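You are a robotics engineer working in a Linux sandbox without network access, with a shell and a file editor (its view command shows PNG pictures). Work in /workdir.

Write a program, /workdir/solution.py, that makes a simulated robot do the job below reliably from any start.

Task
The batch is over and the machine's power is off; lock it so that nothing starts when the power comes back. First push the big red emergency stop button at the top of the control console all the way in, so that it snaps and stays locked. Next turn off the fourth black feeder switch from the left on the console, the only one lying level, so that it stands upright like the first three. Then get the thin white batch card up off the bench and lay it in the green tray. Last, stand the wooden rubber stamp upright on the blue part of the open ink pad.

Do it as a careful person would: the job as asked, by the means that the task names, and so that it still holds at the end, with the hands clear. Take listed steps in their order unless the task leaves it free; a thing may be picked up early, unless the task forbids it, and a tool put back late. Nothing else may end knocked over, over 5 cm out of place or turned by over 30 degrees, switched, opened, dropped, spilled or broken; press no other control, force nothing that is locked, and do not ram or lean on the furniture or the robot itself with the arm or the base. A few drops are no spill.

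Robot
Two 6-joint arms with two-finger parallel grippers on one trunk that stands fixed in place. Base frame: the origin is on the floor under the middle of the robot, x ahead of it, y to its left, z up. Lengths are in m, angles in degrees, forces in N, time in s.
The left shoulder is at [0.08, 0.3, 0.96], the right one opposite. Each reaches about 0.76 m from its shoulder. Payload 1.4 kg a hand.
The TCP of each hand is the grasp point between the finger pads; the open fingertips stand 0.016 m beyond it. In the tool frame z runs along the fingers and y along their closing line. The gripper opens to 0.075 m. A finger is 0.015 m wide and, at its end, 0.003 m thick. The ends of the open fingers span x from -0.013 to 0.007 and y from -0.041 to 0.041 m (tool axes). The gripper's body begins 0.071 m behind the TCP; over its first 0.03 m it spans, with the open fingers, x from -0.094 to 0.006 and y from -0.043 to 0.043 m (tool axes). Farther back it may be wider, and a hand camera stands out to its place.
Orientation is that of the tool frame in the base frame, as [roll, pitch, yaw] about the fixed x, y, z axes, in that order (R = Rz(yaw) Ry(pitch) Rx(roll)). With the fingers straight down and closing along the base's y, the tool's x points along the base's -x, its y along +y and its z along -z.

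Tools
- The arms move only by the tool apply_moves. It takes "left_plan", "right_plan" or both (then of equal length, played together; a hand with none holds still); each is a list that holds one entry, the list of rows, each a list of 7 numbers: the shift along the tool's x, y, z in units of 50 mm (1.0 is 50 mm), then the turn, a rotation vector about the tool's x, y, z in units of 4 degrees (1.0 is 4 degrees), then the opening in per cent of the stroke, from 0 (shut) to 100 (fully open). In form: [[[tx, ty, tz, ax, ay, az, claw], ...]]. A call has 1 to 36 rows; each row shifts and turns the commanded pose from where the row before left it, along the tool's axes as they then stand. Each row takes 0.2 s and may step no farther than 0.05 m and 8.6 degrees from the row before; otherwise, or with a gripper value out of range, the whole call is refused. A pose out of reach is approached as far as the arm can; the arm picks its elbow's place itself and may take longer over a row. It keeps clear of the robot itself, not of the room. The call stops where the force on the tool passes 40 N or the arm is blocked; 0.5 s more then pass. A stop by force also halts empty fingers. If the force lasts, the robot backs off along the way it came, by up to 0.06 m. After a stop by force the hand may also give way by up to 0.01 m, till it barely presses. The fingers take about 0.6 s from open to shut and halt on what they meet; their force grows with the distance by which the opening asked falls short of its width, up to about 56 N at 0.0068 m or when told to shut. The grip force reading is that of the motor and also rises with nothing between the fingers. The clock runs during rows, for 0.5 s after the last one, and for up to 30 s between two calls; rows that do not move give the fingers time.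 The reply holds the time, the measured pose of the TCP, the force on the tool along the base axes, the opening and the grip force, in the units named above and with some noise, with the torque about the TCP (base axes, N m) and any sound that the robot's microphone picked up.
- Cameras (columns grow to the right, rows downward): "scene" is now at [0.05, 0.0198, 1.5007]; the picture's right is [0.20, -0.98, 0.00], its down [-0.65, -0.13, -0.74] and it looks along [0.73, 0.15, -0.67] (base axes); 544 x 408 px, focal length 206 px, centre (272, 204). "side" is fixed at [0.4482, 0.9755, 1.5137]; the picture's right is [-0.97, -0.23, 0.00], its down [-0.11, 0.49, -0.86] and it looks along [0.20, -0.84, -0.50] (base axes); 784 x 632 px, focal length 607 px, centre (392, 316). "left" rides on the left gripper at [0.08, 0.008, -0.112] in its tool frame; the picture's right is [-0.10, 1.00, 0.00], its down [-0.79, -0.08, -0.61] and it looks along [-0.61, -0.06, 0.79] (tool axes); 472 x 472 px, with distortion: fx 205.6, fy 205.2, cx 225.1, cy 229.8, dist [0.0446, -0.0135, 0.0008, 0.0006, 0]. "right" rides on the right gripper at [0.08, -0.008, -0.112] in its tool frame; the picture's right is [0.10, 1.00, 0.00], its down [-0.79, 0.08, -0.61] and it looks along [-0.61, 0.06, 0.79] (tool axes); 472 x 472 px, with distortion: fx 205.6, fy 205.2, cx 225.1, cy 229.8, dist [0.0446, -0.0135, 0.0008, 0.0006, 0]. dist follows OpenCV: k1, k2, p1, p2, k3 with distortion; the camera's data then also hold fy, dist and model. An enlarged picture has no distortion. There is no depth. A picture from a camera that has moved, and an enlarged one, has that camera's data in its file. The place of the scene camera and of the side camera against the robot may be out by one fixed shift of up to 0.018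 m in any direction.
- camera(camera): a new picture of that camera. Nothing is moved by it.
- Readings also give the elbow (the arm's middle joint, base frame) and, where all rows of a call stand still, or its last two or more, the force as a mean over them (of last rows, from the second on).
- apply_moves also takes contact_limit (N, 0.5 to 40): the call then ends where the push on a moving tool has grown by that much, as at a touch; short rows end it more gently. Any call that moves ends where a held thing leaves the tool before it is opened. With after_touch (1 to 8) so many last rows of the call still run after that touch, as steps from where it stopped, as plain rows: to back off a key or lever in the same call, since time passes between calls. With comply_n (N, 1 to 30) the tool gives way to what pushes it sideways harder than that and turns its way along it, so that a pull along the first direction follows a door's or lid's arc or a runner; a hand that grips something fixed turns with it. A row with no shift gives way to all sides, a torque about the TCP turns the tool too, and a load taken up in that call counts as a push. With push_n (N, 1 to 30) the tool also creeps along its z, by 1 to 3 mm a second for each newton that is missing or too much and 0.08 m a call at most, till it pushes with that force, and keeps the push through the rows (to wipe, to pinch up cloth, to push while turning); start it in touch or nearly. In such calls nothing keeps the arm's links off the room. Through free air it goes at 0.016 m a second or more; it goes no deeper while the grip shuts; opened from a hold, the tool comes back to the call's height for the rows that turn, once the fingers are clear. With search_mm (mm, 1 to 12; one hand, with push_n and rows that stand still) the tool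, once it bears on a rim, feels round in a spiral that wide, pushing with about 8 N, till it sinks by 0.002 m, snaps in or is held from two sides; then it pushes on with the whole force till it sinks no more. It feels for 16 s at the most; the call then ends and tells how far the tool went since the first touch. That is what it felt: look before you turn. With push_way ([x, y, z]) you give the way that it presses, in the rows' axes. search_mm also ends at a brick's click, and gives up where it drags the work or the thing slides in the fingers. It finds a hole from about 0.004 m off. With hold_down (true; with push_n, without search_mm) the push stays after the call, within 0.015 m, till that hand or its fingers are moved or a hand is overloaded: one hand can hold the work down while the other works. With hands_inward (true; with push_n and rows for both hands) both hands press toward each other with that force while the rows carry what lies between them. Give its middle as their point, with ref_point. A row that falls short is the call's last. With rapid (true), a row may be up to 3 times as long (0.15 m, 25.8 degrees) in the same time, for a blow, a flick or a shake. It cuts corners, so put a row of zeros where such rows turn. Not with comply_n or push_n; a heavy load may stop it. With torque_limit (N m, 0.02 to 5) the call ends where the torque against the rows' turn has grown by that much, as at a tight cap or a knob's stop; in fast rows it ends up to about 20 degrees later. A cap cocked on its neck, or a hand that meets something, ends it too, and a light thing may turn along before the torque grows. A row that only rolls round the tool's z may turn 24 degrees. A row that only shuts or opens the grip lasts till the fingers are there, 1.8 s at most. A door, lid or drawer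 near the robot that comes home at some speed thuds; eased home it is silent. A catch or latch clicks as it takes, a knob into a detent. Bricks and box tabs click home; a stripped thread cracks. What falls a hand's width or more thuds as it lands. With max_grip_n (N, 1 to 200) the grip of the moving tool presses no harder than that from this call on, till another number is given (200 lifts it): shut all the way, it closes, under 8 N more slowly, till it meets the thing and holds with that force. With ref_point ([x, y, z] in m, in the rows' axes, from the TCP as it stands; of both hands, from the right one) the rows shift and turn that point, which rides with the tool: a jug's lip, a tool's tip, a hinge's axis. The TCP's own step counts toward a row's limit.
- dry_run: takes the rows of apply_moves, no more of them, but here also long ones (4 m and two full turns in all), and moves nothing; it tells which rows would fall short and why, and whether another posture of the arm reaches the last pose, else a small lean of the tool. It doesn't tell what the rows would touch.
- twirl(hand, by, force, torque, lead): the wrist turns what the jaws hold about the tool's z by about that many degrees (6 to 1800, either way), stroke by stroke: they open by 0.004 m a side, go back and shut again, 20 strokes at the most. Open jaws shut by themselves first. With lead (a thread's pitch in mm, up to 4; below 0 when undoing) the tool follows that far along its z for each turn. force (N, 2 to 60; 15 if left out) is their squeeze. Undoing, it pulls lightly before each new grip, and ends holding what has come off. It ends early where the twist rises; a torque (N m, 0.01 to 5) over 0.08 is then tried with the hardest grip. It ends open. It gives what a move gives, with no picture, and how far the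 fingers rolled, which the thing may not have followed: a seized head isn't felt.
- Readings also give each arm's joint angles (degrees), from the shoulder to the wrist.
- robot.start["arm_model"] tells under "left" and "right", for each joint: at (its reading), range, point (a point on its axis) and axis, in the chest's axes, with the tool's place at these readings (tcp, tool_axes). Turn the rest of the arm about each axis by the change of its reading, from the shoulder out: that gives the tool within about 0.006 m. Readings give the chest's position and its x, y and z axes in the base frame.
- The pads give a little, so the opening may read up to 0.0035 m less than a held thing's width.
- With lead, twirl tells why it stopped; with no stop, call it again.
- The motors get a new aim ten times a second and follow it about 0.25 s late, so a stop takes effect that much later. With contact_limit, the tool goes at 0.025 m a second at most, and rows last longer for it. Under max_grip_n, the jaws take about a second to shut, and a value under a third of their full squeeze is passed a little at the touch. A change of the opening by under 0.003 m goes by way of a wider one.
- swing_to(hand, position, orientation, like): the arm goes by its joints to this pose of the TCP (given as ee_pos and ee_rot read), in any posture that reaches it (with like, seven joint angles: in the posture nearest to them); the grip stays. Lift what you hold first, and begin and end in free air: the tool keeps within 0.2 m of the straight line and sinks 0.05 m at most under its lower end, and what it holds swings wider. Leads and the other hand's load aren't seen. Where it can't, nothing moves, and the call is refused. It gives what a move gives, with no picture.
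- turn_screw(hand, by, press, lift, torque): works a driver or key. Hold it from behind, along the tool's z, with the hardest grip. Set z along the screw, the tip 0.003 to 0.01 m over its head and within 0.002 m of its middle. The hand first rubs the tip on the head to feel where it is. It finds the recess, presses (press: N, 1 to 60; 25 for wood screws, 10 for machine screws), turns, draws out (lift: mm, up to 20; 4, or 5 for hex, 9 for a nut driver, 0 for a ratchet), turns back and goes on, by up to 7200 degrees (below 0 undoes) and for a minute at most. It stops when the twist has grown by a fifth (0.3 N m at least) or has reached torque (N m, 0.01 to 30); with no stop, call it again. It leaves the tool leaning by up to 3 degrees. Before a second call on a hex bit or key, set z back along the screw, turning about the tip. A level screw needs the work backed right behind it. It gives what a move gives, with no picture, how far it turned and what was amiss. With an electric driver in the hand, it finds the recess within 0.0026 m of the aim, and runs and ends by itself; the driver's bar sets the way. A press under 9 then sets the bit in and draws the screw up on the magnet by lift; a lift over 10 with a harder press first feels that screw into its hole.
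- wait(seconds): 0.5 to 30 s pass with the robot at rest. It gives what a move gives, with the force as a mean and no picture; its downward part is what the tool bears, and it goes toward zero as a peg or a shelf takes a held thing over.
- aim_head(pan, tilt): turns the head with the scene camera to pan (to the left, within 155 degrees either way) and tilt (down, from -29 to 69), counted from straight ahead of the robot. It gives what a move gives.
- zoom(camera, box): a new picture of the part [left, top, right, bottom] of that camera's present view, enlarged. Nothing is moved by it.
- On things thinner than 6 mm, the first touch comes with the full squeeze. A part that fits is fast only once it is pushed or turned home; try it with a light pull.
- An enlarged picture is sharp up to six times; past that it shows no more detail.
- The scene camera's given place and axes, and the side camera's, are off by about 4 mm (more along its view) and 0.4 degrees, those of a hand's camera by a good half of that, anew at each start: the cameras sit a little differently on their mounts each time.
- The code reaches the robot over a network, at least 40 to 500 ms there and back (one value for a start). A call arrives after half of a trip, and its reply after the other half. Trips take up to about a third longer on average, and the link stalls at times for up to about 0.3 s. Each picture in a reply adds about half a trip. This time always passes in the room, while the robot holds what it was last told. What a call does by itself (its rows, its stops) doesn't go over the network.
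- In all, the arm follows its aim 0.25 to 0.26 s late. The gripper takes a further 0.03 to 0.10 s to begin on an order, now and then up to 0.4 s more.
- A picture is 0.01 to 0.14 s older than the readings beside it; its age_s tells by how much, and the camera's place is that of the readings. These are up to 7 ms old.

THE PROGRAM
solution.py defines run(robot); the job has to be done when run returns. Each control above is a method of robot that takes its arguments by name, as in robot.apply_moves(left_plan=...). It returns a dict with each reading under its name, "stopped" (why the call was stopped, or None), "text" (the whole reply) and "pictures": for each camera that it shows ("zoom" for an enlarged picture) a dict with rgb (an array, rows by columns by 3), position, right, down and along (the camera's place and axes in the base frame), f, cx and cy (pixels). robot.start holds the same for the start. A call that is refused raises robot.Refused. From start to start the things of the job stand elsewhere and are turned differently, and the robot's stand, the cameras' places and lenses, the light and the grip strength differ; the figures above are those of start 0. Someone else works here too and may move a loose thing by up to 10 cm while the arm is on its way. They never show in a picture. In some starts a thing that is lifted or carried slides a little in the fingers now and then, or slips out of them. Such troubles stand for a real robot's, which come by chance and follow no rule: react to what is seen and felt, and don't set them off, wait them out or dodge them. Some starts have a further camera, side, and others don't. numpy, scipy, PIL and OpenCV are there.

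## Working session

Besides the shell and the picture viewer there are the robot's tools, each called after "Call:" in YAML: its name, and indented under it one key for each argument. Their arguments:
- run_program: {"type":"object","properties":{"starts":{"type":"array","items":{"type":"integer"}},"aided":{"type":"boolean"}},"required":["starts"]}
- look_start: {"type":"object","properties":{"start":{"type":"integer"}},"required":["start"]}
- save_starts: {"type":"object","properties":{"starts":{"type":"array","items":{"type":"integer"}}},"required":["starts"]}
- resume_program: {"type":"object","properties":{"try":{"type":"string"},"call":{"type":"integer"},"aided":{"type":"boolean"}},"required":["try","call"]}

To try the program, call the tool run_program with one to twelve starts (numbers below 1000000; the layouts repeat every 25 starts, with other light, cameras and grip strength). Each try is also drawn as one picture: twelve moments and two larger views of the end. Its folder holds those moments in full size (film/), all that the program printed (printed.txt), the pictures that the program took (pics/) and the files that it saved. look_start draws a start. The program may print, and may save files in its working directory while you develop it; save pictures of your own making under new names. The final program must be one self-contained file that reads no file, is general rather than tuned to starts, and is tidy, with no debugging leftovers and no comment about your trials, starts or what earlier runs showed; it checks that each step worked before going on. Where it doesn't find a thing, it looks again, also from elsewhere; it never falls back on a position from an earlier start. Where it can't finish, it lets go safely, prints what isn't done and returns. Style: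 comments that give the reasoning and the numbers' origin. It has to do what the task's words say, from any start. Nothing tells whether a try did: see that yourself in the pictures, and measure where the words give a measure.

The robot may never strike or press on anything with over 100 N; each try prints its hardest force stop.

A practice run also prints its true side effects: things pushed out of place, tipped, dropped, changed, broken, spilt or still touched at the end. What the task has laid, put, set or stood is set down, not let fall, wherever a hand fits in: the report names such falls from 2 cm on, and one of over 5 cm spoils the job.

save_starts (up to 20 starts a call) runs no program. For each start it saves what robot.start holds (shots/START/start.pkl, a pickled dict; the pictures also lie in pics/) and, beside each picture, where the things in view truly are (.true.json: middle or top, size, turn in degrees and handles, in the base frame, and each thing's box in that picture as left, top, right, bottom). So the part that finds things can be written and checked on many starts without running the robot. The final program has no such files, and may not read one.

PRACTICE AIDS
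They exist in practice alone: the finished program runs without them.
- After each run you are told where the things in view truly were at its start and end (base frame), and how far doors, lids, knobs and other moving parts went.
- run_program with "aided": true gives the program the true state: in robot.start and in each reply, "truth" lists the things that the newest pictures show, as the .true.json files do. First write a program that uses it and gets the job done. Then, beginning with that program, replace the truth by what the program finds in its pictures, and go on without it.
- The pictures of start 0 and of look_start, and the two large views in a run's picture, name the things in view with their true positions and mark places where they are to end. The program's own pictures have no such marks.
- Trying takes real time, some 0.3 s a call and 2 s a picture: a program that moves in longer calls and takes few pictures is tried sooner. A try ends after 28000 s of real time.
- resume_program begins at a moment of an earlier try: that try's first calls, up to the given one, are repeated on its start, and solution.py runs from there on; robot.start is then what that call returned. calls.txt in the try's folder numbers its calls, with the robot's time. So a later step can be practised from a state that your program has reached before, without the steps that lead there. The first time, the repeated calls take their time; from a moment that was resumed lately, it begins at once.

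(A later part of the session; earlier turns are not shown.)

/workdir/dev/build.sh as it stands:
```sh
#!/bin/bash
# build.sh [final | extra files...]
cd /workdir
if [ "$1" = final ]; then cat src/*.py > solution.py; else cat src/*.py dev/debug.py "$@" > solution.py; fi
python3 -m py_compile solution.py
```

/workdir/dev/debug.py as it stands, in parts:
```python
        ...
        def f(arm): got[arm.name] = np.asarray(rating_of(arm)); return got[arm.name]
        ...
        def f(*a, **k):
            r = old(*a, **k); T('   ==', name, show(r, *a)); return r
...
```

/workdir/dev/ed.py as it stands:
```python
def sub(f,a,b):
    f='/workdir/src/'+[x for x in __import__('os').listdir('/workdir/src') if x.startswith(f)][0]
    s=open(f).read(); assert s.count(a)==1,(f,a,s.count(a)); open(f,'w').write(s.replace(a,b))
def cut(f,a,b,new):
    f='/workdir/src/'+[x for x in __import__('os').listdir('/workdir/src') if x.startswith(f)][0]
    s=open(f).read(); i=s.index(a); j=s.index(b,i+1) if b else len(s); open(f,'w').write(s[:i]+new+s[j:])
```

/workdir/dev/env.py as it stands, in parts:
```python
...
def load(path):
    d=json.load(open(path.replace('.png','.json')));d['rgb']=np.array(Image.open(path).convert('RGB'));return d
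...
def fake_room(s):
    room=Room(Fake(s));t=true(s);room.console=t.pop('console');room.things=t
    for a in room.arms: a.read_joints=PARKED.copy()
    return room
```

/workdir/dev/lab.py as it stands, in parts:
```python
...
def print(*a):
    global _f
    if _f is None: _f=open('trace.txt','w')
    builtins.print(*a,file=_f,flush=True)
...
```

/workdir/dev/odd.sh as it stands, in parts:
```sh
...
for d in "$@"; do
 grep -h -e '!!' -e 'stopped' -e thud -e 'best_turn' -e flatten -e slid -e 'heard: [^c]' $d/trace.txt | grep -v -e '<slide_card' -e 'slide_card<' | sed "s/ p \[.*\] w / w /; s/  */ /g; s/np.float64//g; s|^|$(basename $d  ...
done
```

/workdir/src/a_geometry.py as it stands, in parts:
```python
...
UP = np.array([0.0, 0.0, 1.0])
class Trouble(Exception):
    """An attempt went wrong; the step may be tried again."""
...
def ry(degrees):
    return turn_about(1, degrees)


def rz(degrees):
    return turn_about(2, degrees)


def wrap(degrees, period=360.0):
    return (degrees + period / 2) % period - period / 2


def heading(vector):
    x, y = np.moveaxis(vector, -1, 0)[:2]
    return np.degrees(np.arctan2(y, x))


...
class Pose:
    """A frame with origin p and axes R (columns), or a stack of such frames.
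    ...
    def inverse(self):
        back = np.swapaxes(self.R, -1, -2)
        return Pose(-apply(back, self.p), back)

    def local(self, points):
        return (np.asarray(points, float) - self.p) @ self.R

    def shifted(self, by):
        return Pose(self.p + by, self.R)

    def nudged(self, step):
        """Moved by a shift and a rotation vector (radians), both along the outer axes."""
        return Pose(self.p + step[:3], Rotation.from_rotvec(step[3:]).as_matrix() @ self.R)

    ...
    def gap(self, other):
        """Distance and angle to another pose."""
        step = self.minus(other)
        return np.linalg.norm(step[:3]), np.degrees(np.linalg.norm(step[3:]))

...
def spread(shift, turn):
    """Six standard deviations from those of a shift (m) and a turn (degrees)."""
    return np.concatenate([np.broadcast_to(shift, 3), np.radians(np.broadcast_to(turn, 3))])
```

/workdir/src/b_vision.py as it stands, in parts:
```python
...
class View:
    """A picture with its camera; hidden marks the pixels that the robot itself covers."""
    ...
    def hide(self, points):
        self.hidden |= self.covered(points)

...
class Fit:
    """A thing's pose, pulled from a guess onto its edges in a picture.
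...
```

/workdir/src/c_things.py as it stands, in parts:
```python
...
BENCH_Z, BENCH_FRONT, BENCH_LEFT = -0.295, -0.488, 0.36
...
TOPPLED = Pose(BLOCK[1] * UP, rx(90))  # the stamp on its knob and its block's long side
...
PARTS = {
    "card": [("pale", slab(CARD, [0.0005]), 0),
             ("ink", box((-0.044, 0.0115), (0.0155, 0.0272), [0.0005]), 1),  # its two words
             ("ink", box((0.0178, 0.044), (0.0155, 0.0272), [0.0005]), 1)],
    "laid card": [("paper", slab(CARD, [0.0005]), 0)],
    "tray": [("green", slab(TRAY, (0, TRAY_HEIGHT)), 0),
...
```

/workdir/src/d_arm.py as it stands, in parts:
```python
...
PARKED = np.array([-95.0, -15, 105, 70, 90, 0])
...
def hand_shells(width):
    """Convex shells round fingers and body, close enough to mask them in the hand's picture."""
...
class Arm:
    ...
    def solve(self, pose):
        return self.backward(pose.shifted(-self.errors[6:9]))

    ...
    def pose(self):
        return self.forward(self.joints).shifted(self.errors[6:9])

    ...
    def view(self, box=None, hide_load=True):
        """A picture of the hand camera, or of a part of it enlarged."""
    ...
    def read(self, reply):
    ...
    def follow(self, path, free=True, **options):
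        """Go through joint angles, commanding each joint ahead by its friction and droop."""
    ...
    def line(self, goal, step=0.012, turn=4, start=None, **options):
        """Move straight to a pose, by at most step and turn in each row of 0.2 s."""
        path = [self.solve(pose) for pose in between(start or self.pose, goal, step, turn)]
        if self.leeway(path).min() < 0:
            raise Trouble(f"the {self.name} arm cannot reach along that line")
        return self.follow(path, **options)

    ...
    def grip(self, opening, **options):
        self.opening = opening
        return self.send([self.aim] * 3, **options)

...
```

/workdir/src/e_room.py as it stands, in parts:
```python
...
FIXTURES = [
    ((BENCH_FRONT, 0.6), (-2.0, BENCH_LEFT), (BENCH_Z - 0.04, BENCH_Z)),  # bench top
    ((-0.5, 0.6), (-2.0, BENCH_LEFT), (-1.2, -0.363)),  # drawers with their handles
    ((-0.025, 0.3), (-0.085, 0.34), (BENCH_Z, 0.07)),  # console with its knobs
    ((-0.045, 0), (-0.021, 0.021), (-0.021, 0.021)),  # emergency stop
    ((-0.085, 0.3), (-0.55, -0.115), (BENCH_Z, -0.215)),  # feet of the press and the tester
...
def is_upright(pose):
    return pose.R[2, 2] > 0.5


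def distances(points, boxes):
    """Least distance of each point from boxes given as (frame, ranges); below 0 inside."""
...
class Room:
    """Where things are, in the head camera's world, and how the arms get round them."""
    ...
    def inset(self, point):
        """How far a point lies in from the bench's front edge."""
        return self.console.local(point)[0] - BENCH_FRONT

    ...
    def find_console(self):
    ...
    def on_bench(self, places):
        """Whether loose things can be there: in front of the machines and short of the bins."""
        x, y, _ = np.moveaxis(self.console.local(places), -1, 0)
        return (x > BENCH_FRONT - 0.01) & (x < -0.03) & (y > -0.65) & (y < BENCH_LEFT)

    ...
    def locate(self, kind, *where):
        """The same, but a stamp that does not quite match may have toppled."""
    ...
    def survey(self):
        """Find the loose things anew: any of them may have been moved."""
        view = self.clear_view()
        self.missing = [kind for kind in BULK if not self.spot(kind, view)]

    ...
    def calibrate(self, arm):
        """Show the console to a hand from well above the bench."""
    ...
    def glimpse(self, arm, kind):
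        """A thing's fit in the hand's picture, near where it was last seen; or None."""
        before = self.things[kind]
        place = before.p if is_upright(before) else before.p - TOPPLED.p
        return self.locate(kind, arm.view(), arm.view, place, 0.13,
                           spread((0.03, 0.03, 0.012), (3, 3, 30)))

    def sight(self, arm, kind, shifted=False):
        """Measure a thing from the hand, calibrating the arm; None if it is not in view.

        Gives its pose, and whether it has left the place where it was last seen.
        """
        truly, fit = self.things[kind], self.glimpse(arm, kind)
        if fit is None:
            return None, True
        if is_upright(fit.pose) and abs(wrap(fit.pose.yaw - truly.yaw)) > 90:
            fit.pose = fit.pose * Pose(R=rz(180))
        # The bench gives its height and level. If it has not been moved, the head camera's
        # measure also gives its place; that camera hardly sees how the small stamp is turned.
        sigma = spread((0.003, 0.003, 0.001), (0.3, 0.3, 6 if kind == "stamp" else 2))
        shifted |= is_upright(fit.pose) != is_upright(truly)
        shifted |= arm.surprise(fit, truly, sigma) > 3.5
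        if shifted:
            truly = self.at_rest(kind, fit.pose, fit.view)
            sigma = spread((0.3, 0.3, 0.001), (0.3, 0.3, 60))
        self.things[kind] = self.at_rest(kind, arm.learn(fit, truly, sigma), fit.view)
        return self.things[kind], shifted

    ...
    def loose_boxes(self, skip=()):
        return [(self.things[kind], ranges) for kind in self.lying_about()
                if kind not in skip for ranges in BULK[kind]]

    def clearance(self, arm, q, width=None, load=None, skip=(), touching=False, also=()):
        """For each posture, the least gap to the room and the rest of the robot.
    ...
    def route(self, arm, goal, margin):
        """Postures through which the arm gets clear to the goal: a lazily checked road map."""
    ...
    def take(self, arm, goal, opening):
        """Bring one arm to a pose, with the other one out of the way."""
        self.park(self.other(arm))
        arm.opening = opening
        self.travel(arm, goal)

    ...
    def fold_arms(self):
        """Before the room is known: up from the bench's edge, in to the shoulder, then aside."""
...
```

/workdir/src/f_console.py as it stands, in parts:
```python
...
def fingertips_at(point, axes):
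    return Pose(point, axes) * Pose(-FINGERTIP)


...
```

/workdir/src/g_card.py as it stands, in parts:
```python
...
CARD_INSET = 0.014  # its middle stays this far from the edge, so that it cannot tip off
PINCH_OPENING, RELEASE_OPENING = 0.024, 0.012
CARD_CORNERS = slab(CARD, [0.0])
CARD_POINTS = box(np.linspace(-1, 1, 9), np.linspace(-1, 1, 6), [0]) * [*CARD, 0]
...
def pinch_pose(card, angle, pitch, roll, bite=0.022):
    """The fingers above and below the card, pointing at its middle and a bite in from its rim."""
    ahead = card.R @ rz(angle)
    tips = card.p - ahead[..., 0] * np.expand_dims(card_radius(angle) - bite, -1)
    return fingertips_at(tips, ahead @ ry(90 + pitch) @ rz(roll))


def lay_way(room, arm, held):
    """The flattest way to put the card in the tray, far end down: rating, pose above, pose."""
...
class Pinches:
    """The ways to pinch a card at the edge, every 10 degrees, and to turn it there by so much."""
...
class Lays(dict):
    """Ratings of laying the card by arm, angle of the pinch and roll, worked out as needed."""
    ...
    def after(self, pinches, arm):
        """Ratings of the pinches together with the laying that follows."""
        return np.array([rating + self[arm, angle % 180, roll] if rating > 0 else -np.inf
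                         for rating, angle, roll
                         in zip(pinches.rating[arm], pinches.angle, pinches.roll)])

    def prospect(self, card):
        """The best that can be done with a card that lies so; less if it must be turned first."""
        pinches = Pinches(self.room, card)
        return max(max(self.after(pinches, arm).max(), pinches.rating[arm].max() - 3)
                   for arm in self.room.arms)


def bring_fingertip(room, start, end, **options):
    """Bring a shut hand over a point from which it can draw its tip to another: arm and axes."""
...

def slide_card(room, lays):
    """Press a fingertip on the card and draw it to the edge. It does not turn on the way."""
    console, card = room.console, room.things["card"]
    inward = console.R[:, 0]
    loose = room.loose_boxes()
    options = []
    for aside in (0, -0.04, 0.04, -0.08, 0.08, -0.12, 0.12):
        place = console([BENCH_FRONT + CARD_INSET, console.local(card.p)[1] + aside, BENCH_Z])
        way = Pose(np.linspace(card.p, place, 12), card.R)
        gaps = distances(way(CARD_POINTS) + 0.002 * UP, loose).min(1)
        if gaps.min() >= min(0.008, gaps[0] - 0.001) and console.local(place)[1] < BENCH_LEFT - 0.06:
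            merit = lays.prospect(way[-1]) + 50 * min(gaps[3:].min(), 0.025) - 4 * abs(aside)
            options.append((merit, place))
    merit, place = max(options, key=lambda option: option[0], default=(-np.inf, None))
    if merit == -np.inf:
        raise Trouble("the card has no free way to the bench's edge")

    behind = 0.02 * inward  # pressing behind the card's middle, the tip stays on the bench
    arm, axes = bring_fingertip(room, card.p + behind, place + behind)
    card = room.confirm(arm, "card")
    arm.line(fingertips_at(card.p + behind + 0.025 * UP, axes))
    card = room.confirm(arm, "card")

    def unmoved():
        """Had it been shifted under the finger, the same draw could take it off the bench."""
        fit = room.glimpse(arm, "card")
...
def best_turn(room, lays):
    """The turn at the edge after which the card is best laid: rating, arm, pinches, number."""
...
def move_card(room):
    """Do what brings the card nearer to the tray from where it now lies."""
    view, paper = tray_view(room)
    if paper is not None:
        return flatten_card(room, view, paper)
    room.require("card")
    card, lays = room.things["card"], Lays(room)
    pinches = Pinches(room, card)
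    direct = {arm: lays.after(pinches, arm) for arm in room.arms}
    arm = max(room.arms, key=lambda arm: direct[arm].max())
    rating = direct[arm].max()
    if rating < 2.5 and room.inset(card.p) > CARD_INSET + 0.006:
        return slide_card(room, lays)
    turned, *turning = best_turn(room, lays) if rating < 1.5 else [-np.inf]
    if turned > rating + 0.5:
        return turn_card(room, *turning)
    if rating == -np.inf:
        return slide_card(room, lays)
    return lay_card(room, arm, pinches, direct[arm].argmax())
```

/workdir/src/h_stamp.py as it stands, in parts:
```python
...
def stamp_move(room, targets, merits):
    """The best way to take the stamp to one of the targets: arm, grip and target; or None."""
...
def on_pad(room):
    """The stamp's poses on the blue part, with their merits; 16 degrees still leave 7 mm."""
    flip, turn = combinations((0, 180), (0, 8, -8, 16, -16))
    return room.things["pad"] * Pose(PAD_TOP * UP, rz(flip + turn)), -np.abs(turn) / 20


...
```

View /workdir/pics/m.png

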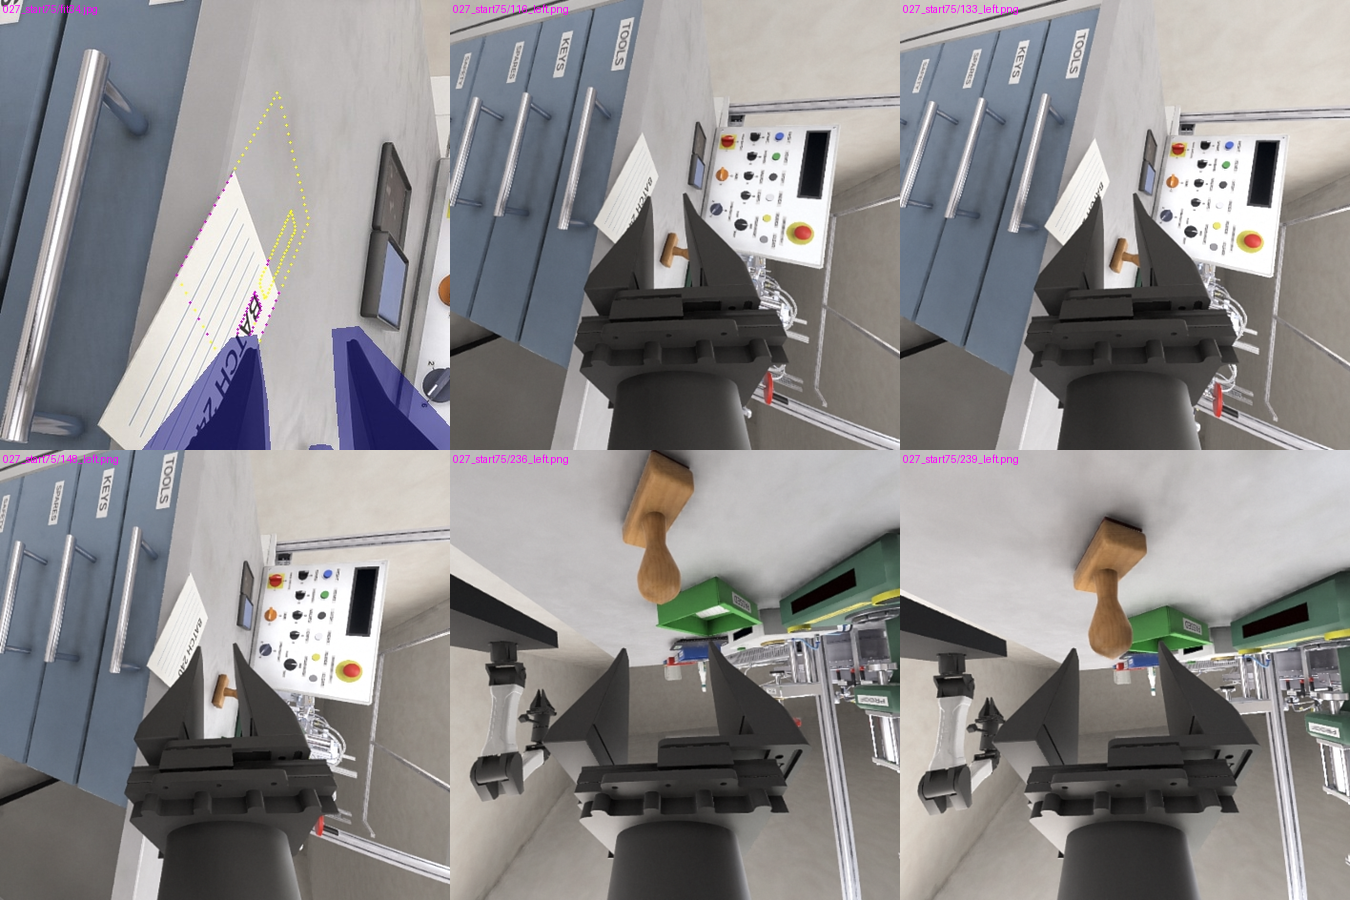

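```bash
cd /workdir && cat > dev/e13.py <<'EOF'
from ed import *
cut('e_', '''        before = self.things[kind]
        place = before.p if''', '''    def sight(self''', '''        before, view = self.things[kind], arm.view()
        place = before.p if is_upright(before) else before.p - TOPPLED.p
        fit = self.locate(kind, view, arm.view, place, 0.13,
                          spread((0.03, 0.03, 0.012), (3, 3, 30)))
        if fit is None:  # a finger may hide what the search goes by, yet leave enough of the rim
            fit = Fit(view, PARTS[kind], before, before, spread(0.01, 3), (14, 10, 7, 4, 3, 3))
            return fit if fit.agree > 0.75 and fit.count > 30 else None
        return fit

''')
EOF
cd dev && python3 e13.py && cd .. && cat > dev/t75.py <<'EOF'
exec(open('/workdir/dev/env.py').read())
rng=np.random.default_rng(0)
for n in (116,133,148):
    v=View(load(f'/workdir/runs/027_start75/pics/{n}_left.png'))
    # tool pose from the mount
    M=np.array([[-0.10,1.00,0.00],[-0.79,-0.08,-0.61],[-0.61,-0.06,0.79]]).T
    tool=v.pose*Pose([0.08,0.008,-0.112],Rotation.from_matrix(M).as_matrix()).inverse()
    for sh in hand_shells(0.024): v.hide(tool(sh))
    c=Pose([0.345,0.293,0.8785],rz(-114))
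    st=[Pose(c.p+[dx,dy,dz],c.R) for dx in np.arange(-.03,.031,.01) for dy in np.arange(-.03,.031,.01) for dz in (-0.015,0,0.015)]
    best=max((Fit(v,PARTS['card'],e,e,spread(0.01,3),(14,10,7,4,3,3)) for e in st),key=lambda f:f.agree)
    print(n,'best',round(best.agree,2),best.count,best.pose.p,round(best.pose.yaw))
    for sd in (0.004,0.008,0.015,0.04):
        r=[]
        for k in range(30):
            e=best.pose.nudged(rng.normal(size=6)*spread((sd,sd,min(sd,0.008)/1.5),1.2));f=Fit(v,PARTS['card'],e,e,spread(0.01,3),(14,10,7,4,3,3))
            ok=f.agree>0.75 and f.count>30;r.append((ok,ok and f.pose.gap(best.pose)[0]>0.008))
        print('   ',sd,'accepted/wrong',np.sum(r,0))
EOF
python3 dev/t75.py
```

```text
116 best 0.97 57 [0.3387 0.2725 0.8814] -115
    0.004 accepted/wrong [30  0]
    0.008 accepted/wrong [27  2]
    0.015 accepted/wrong [24  6]
    0.04 accepted/wrong [13  6]
133 best 0.95 52 [0.336  0.2726 0.8823] -115
    0.004 accepted/wrong [30  0]
    0.008 accepted/wrong [27  2]
    0.015 accepted/wrong [23  5]
    0.04 accepted/wrong [4 2]
148 best 0.97 64 [0.3342 0.2714 0.883 ] -116
    0.004 accepted/wrong [30  0]
    0.008 accepted/wrong [28  2]
    0.015 accepted/wrong [22  5]
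    0.04 accepted/wrong [6 4]
```

```bash
cd /workdir && cat > dev/p4.py <<'EOF'
exec(open('/workdir/dev/env.py').read())
from multiprocessing import Pool
def one(a):
    global FOOT_RADIUS
    s,FOOT_RADIUS=a
    room=fake_room(s);lays=Lays(room);console,card=room.console,room.things['card'];loose=room.loose_boxes();out=[]
    for aside in (0,-0.04,0.04,-0.08,0.08,-0.12,0.12):
        place=console([BENCH_FRONT+CARD_INSET,console.local(card.p)[1]+aside,BENCH_Z]);way=Pose(np.linspace(card.p,place,12),card.R)
        gaps=distances(way(CARD_POINTS)+0.002*UP,loose).min(1)
        if gaps.min()>=min(0.008,gaps[0]-0.001) and console.local(place)[1]<BENCH_LEFT-0.06:
            p=lays.prospect(way[-1]);out.append((p+50*min(gaps[3:].min(),0.025)-4*abs(aside),p,aside,way[-1]))
    m,p,aside,end=max(out,key=lambda o:o[0]);t=''
    if p<1.5:
        room.things['card']=end;b=best_turn(room,lays);t='turn %.1f %s'%(b[0],b[2] and b[2].turn)
    st=stamp_move(room,*on_pad(room)) is not None
    return '%.1f@%+.2f %s%s'%(p,aside,t,'' if st else ' stamp-relay')
if __name__=='__main__':
    with Pool(6) as P: r=P.map(one,[(s,f) for s in range(25) for f in (0.055,0.072)])
    for s in range(25): print(s,r[2*s],'|',r[2*s+1])
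    room=fake_room(0);print([room.clearance(a,PARKED[None]) for a in room.arms])
EOF
nproc; OMP_NUM_THREADS=1 timeout 550 python3 dev/p4.py | paste - - | sed 's/  */ /g'
```

```text
2
0 2.1@-0.12 | 2.0@-0.12 	1 0.4@+0.00 turn -inf None | 0.4@+0.00 turn -inf None
2 2.7@-0.04 | 2.7@-0.04 	3 3.1@+0.00 | 3.1@+0.00 
4 2.0@+0.00 | 2.0@+0.00 	5 2.4@+0.00 | 2.4@+0.00 
6 2.0@+0.08 | 2.0@+0.08 	7 1.5@-0.12 | 1.4@-0.12 turn 1.8 20
8 2.4@-0.04 | 2.2@+0.00 	9 2.4@+0.00 | 2.4@+0.00 
10 2.8@+0.00 | 2.8@+0.00 	11 2.4@+0.04 | 2.4@+0.04 
12 2.2@+0.00 | 2.2@+0.00 	13 2.4@-0.04 | 2.4@-0.04 
14 -1.1@-0.04 turn -inf None | -1.1@-0.04 turn -inf None	15 0.3@-0.04 turn 2.5 35 | 0.3@-0.04 turn 2.5 35
16 3.2@+0.00 | 3.2@+0.00 	17 3.1@-0.08 | 3.1@-0.08 
18 2.8@+0.00 | 2.8@+0.00 	19 2.7@+0.00 | 2.7@+0.04 
20 1.3@+0.00 turn -inf None | 1.3@+0.00 turn -inf None	21 2.6@+0.12 | 2.6@+0.12 
22 3.3@+0.00 | 3.3@+0.00 	23 1.3@+0.00 turn 1.2 20 | 1.3@+0.00 turn 1.2 20
24 2.6@+0.00 | 2.6@+0.00 	[array([0.1044]), array([0.1044])]
```

```bash
cd /workdir && for d in runs/02[0-7]_start{39,64,26,45}; do [ -d $d ] && { echo $d; grep -h -e '== pinch' -e '== best_turn' -e '== lay' $d/trace.txt | sed 's/np.float64//g; s/  */ /g' | cut -c1-100; }; done; cat > dev/p5.py <<'EOF'
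exec(open('/workdir/dev/env.py').read())
s=int(sys.argv[1]);room=fake_room(s);lays=Lays(room);console,card=room.console,room.things['card']
print({k:(console.local(v.p)[:2].round(3),round(v.yaw)) for k,v in room.things.items()},console.p,console.yaw)
for aside in (0,-0.04,0.04,-0.08,0.08,-0.12,0.12):
    c=Pose(console([BENCH_FRONT+CARD_INSET,console.local(card.p)[1]+aside,BENCH_Z]),card.R)
    P=Pinches(room,c);print(aside,c.p.round(3),[(a.name,round(P.rating[a].max(),1),round(lays.after(P,a).max(),1)) for a in room.arms],[round(lays.prospect(c*Pose(R=rz(t))),1) for t in (20,-20,35,-35,50,-50,65,-65)],[round(max(r.max() for r in Pinches(room,c,t).rating.values()),1) for t in (20,-20,35,-35)])
EOF
python3 dev/p5.py 14 | sed 's/np.float64//g; s/[()]//g'
```

```text
runs/022_start39
 == best_turn ((0.7228961321667161), 20)
 == pinch right angle 60 pitch 18 roll -90 bite 0.021 turn 0 inset 0.018 rating 1.87
 == lay -1.02 card [-12. -3. 44.] tilt 35 goal [ 0.5217 -0.4223 0.9427]
runs/027_start64
 == best_turn ((1.030065840022519), 20)
 == pinch right angle 60 pitch 18 roll -90 bite 0.022 turn 0 inset 0.016 rating 1.86
 == lay -0.98 card [-12. -3. 44.] tilt 35 goal [ 0.5356 -0.4127 0.9395]
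runs/021_start26
 == pinch right angle -110 pitch 18 roll -90 bite 0.019 turn 0 inset 0.016 rating 2.34
 == lay -0.25 card [ 4. 10. 36.] tilt 35 goal [0.5489 0.0812 0.9389]
runs/022_start45
 == pinch right angle 140 pitch 18 roll -90 bite 0.022 turn 0 inset 0.018 rating 1.85
 == lay 0.24 card [ 1. -10. 31.] tilt 40 goal [ 0.5066 -0.1567 0.9358]
{'card': array[-0.42 , -0.007], -63, 'tray': array[-0.224, -0.319], -28, 'stamp': array[-0.153, -0.036], -29, 'pad': array[-0.373,  0.207], 65} [ 0.768 -0.08   1.175] 0.0
0 [ 0.294 -0.087  0.88 ] ['left', 1.3, -inf, 'right', -inf, -inf] [-1.6, -1.3, -inf, -1.6, -1.8, -1.8, -1.5, -inf] [-inf, -inf, -inf, -inf]
-0.04 [ 0.294 -0.127  0.88 ] ['left', 1.9, -inf, 'right', -inf, -inf] [-1.0, -0.9, -inf, -1.4, -1.2, -1.9, -1.1, -inf] [-inf, -inf, -inf, -inf]
0.04 [ 0.294 -0.047  0.88 ] ['left', -inf, -inf, 'right', -inf, -inf] [-inf, -1.8, -inf, -inf, -inf, -2.3, -inf, -inf] [-inf, -inf, -inf, -inf]
-0.08 [ 0.294 -0.167  0.88 ] ['left', 1.9, -inf, 'right', -inf, -inf] [-1.0, -0.9, -inf, -1.4, -1.1, -2.0, -1.2, -inf] [-inf, -inf, -inf, -inf]
0.08 [ 0.294 -0.007  0.88 ] ['left', -inf, -inf, 'right', -inf, -inf] [-inf, -inf, -inf, -inf, -inf, -inf, -inf, -inf] [-inf, -inf, -inf, -inf]
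-0.12 [ 0.294 -0.207  0.88 ] ['left', 1.9, -inf, 'right', -inf, -inf] [-1.0, -0.9, -inf, -1.5, -1.1, -2.0, -1.2, -inf] [-inf, -inf, -inf, -inf]
0.12 [0.294 0.033 0.88 ] ['left', -inf, -inf, 'right', -inf, -inf] [-inf, -inf, -inf, -inf, -inf, -inf, -inf, -inf] [-inf, -inf, -inf, -inf]
```

```bash
cd /workdir && cat > dev/x6.py <<'EOF'
def run(robot):
    room=Room(robot);room.fold_arms();room.find_console();room.survey()
    card=room.things['card'];arm=room.arms[int(card.p[1]<0)];room.calibrate(arm)
    for opening,pitch,depth,turn in ((0,180,0.012,40),(0.03,180,0.012,-40),(0.045,180,0.012,40),(0.045,180,0.02,-40),(0.045,165,0.012,40),(0,160,0.012,-40)):
        card=room.things['card'];az=heading(card.p-arm.base)
        axes=rz(az-turn/2)@ry(pitch)
        try:
            room.take(arm,fingertips_at(card.p+0.05*UP,axes),opening);arm.grip(opening)
            card,_=room.sight(arm,'card');arm.line(fingertips_at(card.p+0.025*UP,axes));card,_=room.sight(arm,'card')
            aim=fingertips_at(card.p-depth*UP,axes)
            arm.line(aim.shifted((depth+0.015)*UP));arm.line(aim,step=0.005,free=False);y0=arm.pose.R
            path=[fingertips_at(card.p-depth*UP,rz(t)@axes) for t in np.linspace(0,turn,20)[1:]]
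            arm.follow([arm.solve(p) for p in path],free=False);f=arm.force
            hand=heading((arm.pose.R@y0.T)[:,0])
            arm.line(arm.pose.shifted(0.04*UP),step=0.008,start=path[-1])
            new,_=room.sight(arm,'card',shifted=True)
            print(opening,pitch,depth,turn,'hand %.0f card %.0f'%(hand,wrap(new.yaw-card.yaw,180)),'moved',((new.p-card.p)*1000).round(0),f.round(0))
        except Trouble as e: print(opening,pitch,e)
EOF
dev/build.sh dev/x6.py
```

```text
(no output)
```

Call:
run_program:
  starts: [7,8]
  aided: true

```text
start 7: the program ran to its end; ended at 128 s after 97 calls; force stops 0; side effects: none; picture: runs/030_start7/film.png
truly, at the start (base frame, m): emergency stop middle [0.788, 0.27, 1.175], slid to 0.0 (shut 0.0, open 0.008); end cap feeder switch middle [0.807, 0.367, 1.015], turned to 90.0 degrees (shut 0.0, open 90.0); index card middle [0.465, 0.292, 0.88], turned 114.0 degrees; passed tray middle [0.613, 0.024, 0.9], turned 161.0 degrees; rubber stamp middle [0.62, 0.299, 0.919], turned 117.0 degrees; ink pad top [0.374, 0.483, 0.894], turned -168.0 degrees; ink pad middle [0.381, 0.448, 0.888], turned -168.0 degrees; tools drawer middle [0.581, 0.27, 0.766], slid to 0.0 (shut 0.0, open 0.4); keys drawer middle [0.581, 0.27, 0.651], slid to 0.0 (shut 0.0, open 0.4); kitchen scale middle [0.7, -0.41, 0.889], turned -90.0 degrees
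truly, at the end (base frame, m): emergency stop middle [0.788, 0.27, 1.175], slid to 0.0 (shut 0.0, open 0.008); end cap feeder switch middle [0.807, 0.367, 1.015], turned to 90.0 degrees (shut 0.0, open 90.0); index card middle [0.49, 0.293, 0.88], turned 117.0 degrees; passed tray middle [0.613, 0.024, 0.9], turned 161.0 degrees; rubber stamp middle [0.62, 0.299, 0.919], turned 117.0 degrees; ink pad top [0.374, 0.483, 0.894], turned -168.0 degrees; tools drawer middle [0.581, 0.27, 0.766], slid to 0.0 (shut 0.0, open 0.4); ink pad middle [0.381, 0.448, 0.888], turned -168.0 degrees; keys drawer middle [0.581, 0.27, 0.651], slid to 0.0 (shut 0.0, open 0.4); pressure regulator middle [0.808, 0.31, 0.932], turned to 120.0 degrees (shut -120.0, open 120.0); left press button middle [0.762, 0.116, 0.945], slid to -0.0 (shut 0.0, open 0.004); feed rate knob middle [0.808, 0.27, 1.015], turned to 0.0 degrees (shut -120.0, open 120.0); air shut-off valve middle [0.808, 0.43, 0.932], turned to 90.0 degrees (shut 0.0, open 90.0); slides button middle [0.812, 0.301, 1.085], slid to -0.0 (shut 0.0, open 0.004); valve body feeder switch middle [0.807, 0.433, 1.015], turned to 0.0 degrees (shut 0.0, open 90.0); clear button middle [0.812, 0.235, 1.085], slid to -0.0 (shut 0.0, open 0.004)
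truly, parts that move: emergency stop slides from 0 (shut) to 8 (open) mm: 0 at the start, 0 to 0 on the way, 0 at the end; end cap feeder switch turns from 0 (shut) to 90 (open) degrees: 90 at the start, 90 to 90 on the way, 90 at the end; tools drawer slides from 0 (shut) to 400 (open) mm: 0 at the start, 0 to 0 on the way, 0 at the end; keys drawer slides from 0 (shut) to 400 (open) mm: 0 at the start, 0 to 0 on the way, 0 at the end; index button slides from 0 (shut) to 4 (open) mm: -0 at the start, -0 to -0 on the way, -0 at the end; slides button slides from 0 (shut) to 4 (open) mm: -0 at the start, -0 to -0 on the way, -0 at the end; valve body feeder switch turns from 0 (shut) to 90 (open) degrees: 0 at the start, 0 to 0 on the way, 0 at the end; stop button slides from 0 (shut) to 4 (open) mm: -0 at the start, -0 to -0 on the way, -0 at the end
0 180 0.012 40 hand 40 card 1 moved [-2.  3.  0.] [ 5. -0.  6.]
0.03 180 0.012 -40 hand -39 card -2 moved [ 2. -3.  0.] [7. 0. 8.]
0.045 180 0.012 40 hand 40 card 1 moved [1. 2. 0.] [2. 0. 7.]
0.045 180 0.02 -40 hand -39 card -9 moved [ 4. -1.  0.] [ 7.  0. 10.]
0.045 165 0.012 40 hand 39 card 12 moved [10. -0.  0.] [-7.  1.  5.]
0 160 0.012 -40 hand -40 card -1 moved [8. 1. 0.] [-6. -1.  6.]

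start 8: the program ran to its end; ended at 81 s after 58 calls; force stops 0; side effects: none; picture: runs/030_start8/film.png
truly, at the start (base frame, m): emergency stop middle [0.788, -0.23, 1.175], slid to 0.0 (shut 0.0, open 0.008); end cap feeder switch middle [0.807, -0.133, 1.015], turned to 90.0 degrees (shut 0.0, open 90.0); index card middle [0.476, -0.254, 0.88], turned -16.0 degrees; passed tray middle [0.455, -0.464, 0.9], turned -166.0 degrees; rubber stamp middle [0.682, -0.319, 0.919], turned -81.0 degrees; ink pad top [0.556, 0.026, 0.894], turned -168.0 degrees; tools drawer middle [0.581, -0.23, 0.766], slid to 0.0 (shut 0.0, open 0.4); ink pad middle [0.564, -0.009, 0.888], turned -168.0 degrees; keys drawer middle [0.581, -0.23, 0.651], slid to 0.0 (shut 0.0, open 0.4)
truly, at the end (base frame, m): emergency stop middle [0.788, -0.23, 1.175], slid to 0.0 (shut 0.0, open 0.008); end cap feeder switch middle [0.807, -0.133, 1.015], turned to 90.0 degrees (shut 0.0, open 90.0); index card middle [0.485, -0.251, 0.88], turned -11.0 degrees; passed tray middle [0.455, -0.464, 0.9], turned -166.0 degrees; rubber stamp middle [0.682, -0.319, 0.919], turned -81.0 degrees; ink pad top [0.556, 0.026, 0.894], turned -168.0 degrees; tools drawer middle [0.581, -0.23, 0.766], slid to 0.0 (shut 0.0, open 0.4); ink pad middle [0.564, -0.009, 0.888], turned -168.0 degrees; keys drawer middle [0.581, -0.23, 0.651], slid to 0.0 (shut 0.0, open 0.4); left press button middle [0.762, -0.384, 0.945], slid to -0.0 (shut 0.0, open 0.004); pressure regulator middle [0.808, -0.19, 0.932], turned to 120.0 degrees (shut -120.0, open 120.0); feed rate knob middle [0.808, -0.23, 1.015], turned to 0.0 degrees (shut -120.0, open 120.0); clear button middle [0.812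, -0.265, 1.085], slid to -0.0 (shut 0.0, open 0.004); slides button middle [0.812, -0.199, 1.085], slid to -0.0 (shut 0.0, open 0.004); air shut-off valve middle [0.808, -0.07, 0.932], turned to 90.0 degrees (shut 0.0, open 90.0); right press button middle [0.762, -0.516, 0.945], slid to -0.0 (shut 0.0, open 0.004)
truly, parts that move: emergency stop slides from 0 (shut) to 8 (open) mm: 0 at the start, 0 to 0 on the way, 0 at the end; end cap feeder switch turns from 0 (shut) to 90 (open) degrees: 90 at the start, 90 to 90 on the way, 90 at the end; tools drawer slides from 0 (shut) to 400 (open) mm: 0 at the start, 0 to 0 on the way, 0 at the end; keys drawer slides from 0 (shut) to 400 (open) mm: 0 at the start, 0 to 0 on the way, 0 at the end; slides button slides from 0 (shut) to 4 (open) mm: -0 at the start, -0 to -0 on the way, -0 at the end; index button slides from 0 (shut) to 4 (open) mm: -0 at the start, -0 to -0 on the way, -0 at the end; feed rate knob turns from -120 (shut) to 120 (open) degrees: 0 at the start, 0 to 0 on the way, 0 at the end; clear button slides from 0 (shut) to 4 (open) mm: -0 at the start, -0 to -0 on the way, -0 at the end
0 180 0.012 40 hand 40 card 0 moved [1. 0. 0.] [ 1. -0.  2.]
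0.03 180 the right arm cannot reach there
0.045 180 the right arm cannot reach there
0.045 180 the right arm cannot reach there
0.045 165 0.012 40 hand 40 card 7 moved [ 3. -3.  0.] [-1.  0.  4.]
0 160 0.012 -40 hand -40 card -1 moved [6. 7. 0.] [-6. -2.  5.]
```

```bash
cd /workdir && cat > dev/e14.py <<'EOF'
from ed import *
cut('g_', '''def slide_card(room, lays):''', '''    behind = 0.02 * inward''', '''def edge_place(room, lays):
    """The place at the bench's edge to which the card is best drawn."""
    console, card, loose = room.console, room.things["card"], room.loose_boxes()
    options = []
    for aside in (0, -0.04, 0.04, -0.08, 0.08, -0.12, 0.12):
        along = console.local(card.p)[1] + aside
        place = console([BENCH_FRONT + CARD_INSET, along, BENCH_Z])
        way = Pose(np.linspace(card.p, place, 12), card.R)
        gaps = distances(way(CARD_POINTS) + 0.002 * UP, loose).min(1)
        if gaps.min() >= min(0.008, gaps[0] - 0.001) and along < BENCH_LEFT - 0.06:
            merit = lays.prospect(way[-1]) + 50 * min(gaps[3:].min(), 0.025) - 4 * abs(aside)
            options.append((merit, place))
    merit, place = max(options, key=lambda option: option[0], default=(-np.inf, None))
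    if merit == -np.inf:
        raise Trouble("the card has no free way to the bench's edge")
    return place


def slide_card(room, place):
    """Press a fingertip on the card and draw it to the edge. It does not turn on the way."""
    card, inward = room.things["card"], room.console.R[:, 0]
''')
s=open('/workdir/src/g_card.py').read().replace('return slide_card(room, lays)','return slide_card(room, edge_place(room, lays))');open('/workdir/src/g_card.py','w').write(s)
EOF
cd dev && python3 e14.py && cd .. && cat > dev/mc.py <<'EOF'
# planner Monte Carlo: mc.py SEEDS [layouts]
exec(open('/workdir/dev/env.py').read())
import time
from multiprocessing import Pool
class Done(Exception): pass
def one(a):
    s,seed=a;rng=np.random.default_rng(1000*seed+s);room=fake_room(s);log=[];t0=time.time()
    for arm in room.arms:
        arm.errors[:6]=rng.normal(size=6)*[0.7,1.3,1.6,2.3,1.8,1.8];arm.errors[6:9]=rng.normal(size=3)*0.003
    if seed%2:
        for _ in range(200):
            c=room.things['card'].shifted(rz(rng.uniform(0,360))[:,0]*rng.uniform(0.05,0.1))
            if room.on_bench(c(CARD_CORNERS)).all() and room.inset(c.p)>0.06 and distances(c(CARD_POINTS)+0.002*UP,room.loose_boxes()).min()>0.01 and distances(c(CARD_POINTS)+0.045*UP,[(room.console,r) for r in FIXTURES]).min()>0.03: room.things['card']=c;break
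    g=globals()
    def take(self,arm,goal,opening):
        arm.opening=opening;q=arm.solve(goal)
        try: self.route(arm,q,0.015)
        except Trouble: log.append('noroute');arm.tried.append(q);raise
    Room.take=take
    def slide(room,place):
        card=room.things['card'];b=0.02*room.console.R[:,0]
        bring_fingertip(room,card.p+b,place+b)
        log.append('S%+.2f'%room.console.local(place-card.p+room.console.p)[1])
        room.things['card']=Pose(place+room.console.R@[rng.uniform(-0.003,0.003),rng.normal()*0.005,0],card.R@rz(rng.normal()*1.5))
    def pinch(room,arm,P,i):
        pose=pinch_pose(P.card,P.angle[i],P.pitch[i],P.roll[i],P.bite[i]);room.take(arm,(pose*Pose([0,0,-0.035])).shifted(0.06*UP),PINCH_OPENING)
    def turn(room,arm,P,i):
        pinch(room,arm,P,i);log.append('T%s%d/p%d'%(arm.name[0],P.turn,P.pitch[i]));room.things['card']=room.things['card']*Pose(R=rz(P.turn))
    def lay(room,arm,P,i):
        pinch(room,arm,P,i);r=lay_way(room,arm,pinch_pose(Pose(),P.angle[i],0,P.roll[i],P.bite[i]).inverse())[0]
        log.append('L%s/p%d b%d %.1f %.1f'%(arm.name[0],P.pitch[i],P.bite[i]*1000,P.rating[arm][i],r))
        if r==-np.inf: raise Trouble('nolay')
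        raise Done
    g.update(slide_card=slide,turn_card=turn,lay_card=lay,tray_view=lambda room:(None,None))
    for k in range(7):
        try: move_card(room)
        except Done: return s,seed,True,log,time.time()-t0
        except Trouble as e: log.append('!'+str(e)[:22])
    return s,seed,False,log,time.time()-t0
if __name__=='__main__':
    L=[int(x) for x in sys.argv[2:]] or range(25)
    a,b=(int(x) for x in sys.argv[1].split(':'))
    with Pool(2) as P:
        for r in P.imap(one,[(s,k) for k in range(a,b) for s in L]): print(r[0],r[1],'ok' if r[2] else 'FAIL',' '.join(r[3]),'%.0fs'%r[4],flush=True)
EOF
OMP_NUM_THREADS=1 timeout 570 python3 dev/mc.py 0:6 > pics/mc1.txt 2>&1; wc -l pics/mc1.txt; grep -e FAIL -e '!' -e Err pics/mc1.txt | cut -c1-150; grep -c ' T' pics/mc1.txt
```

```text
150 pics/mc1.txt
4 1 FAIL !the card has no free w !the card has no free w !the card has no free w !the card has no free w !the card has no free w !the card has no free
20 1 FAIL !the card has no free w !the card has no free w !the card has no free w !the card has no free w !the card has no free w !the card has no fre
2 3 FAIL !the card has no free w !the card has no free w !the card has no free w !the card has no free w !the card has no free w !the card has no free
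4 3 FAIL !the card has no free w !the card has no free w !the card has no free w !the card has no free w !the card has no free w !the card has no free
14 3 FAIL !the card has no free w !the card has no free w !the card has no free w !the card has no free w !the card has no free w !the card has no fre
1 4 FAIL !the card has no free w !the card has no free w !the card has no free w !the card has no free w !the card has no free w !the card has no free
14 4 FAIL S+0.00 Tl-20/p18 Tl20/p18 Tl-20/p18 Tl20/p18 Tl-20/p18 Tl20/p18 3s
4 5 FAIL !the card has no free w !the card has no free w !the card has no free w !the card has no free w !the card has no free w !the card has no free
13 5 FAIL S-0.08 S+0.00 Tl-20/p18 Tl20/p18 Tl-20/p18 Tl20/p18 Tl-20/p18 3s
14 5 FAIL S+0.00 S+0.00 S+0.00 S+0.00 S+0.00 S+0.00 S+0.00 4s
20 5 FAIL !the card has no free w !the card has no free w !the card has no free w !the card has no free w !the card has no free w !the card has no fre
12
```

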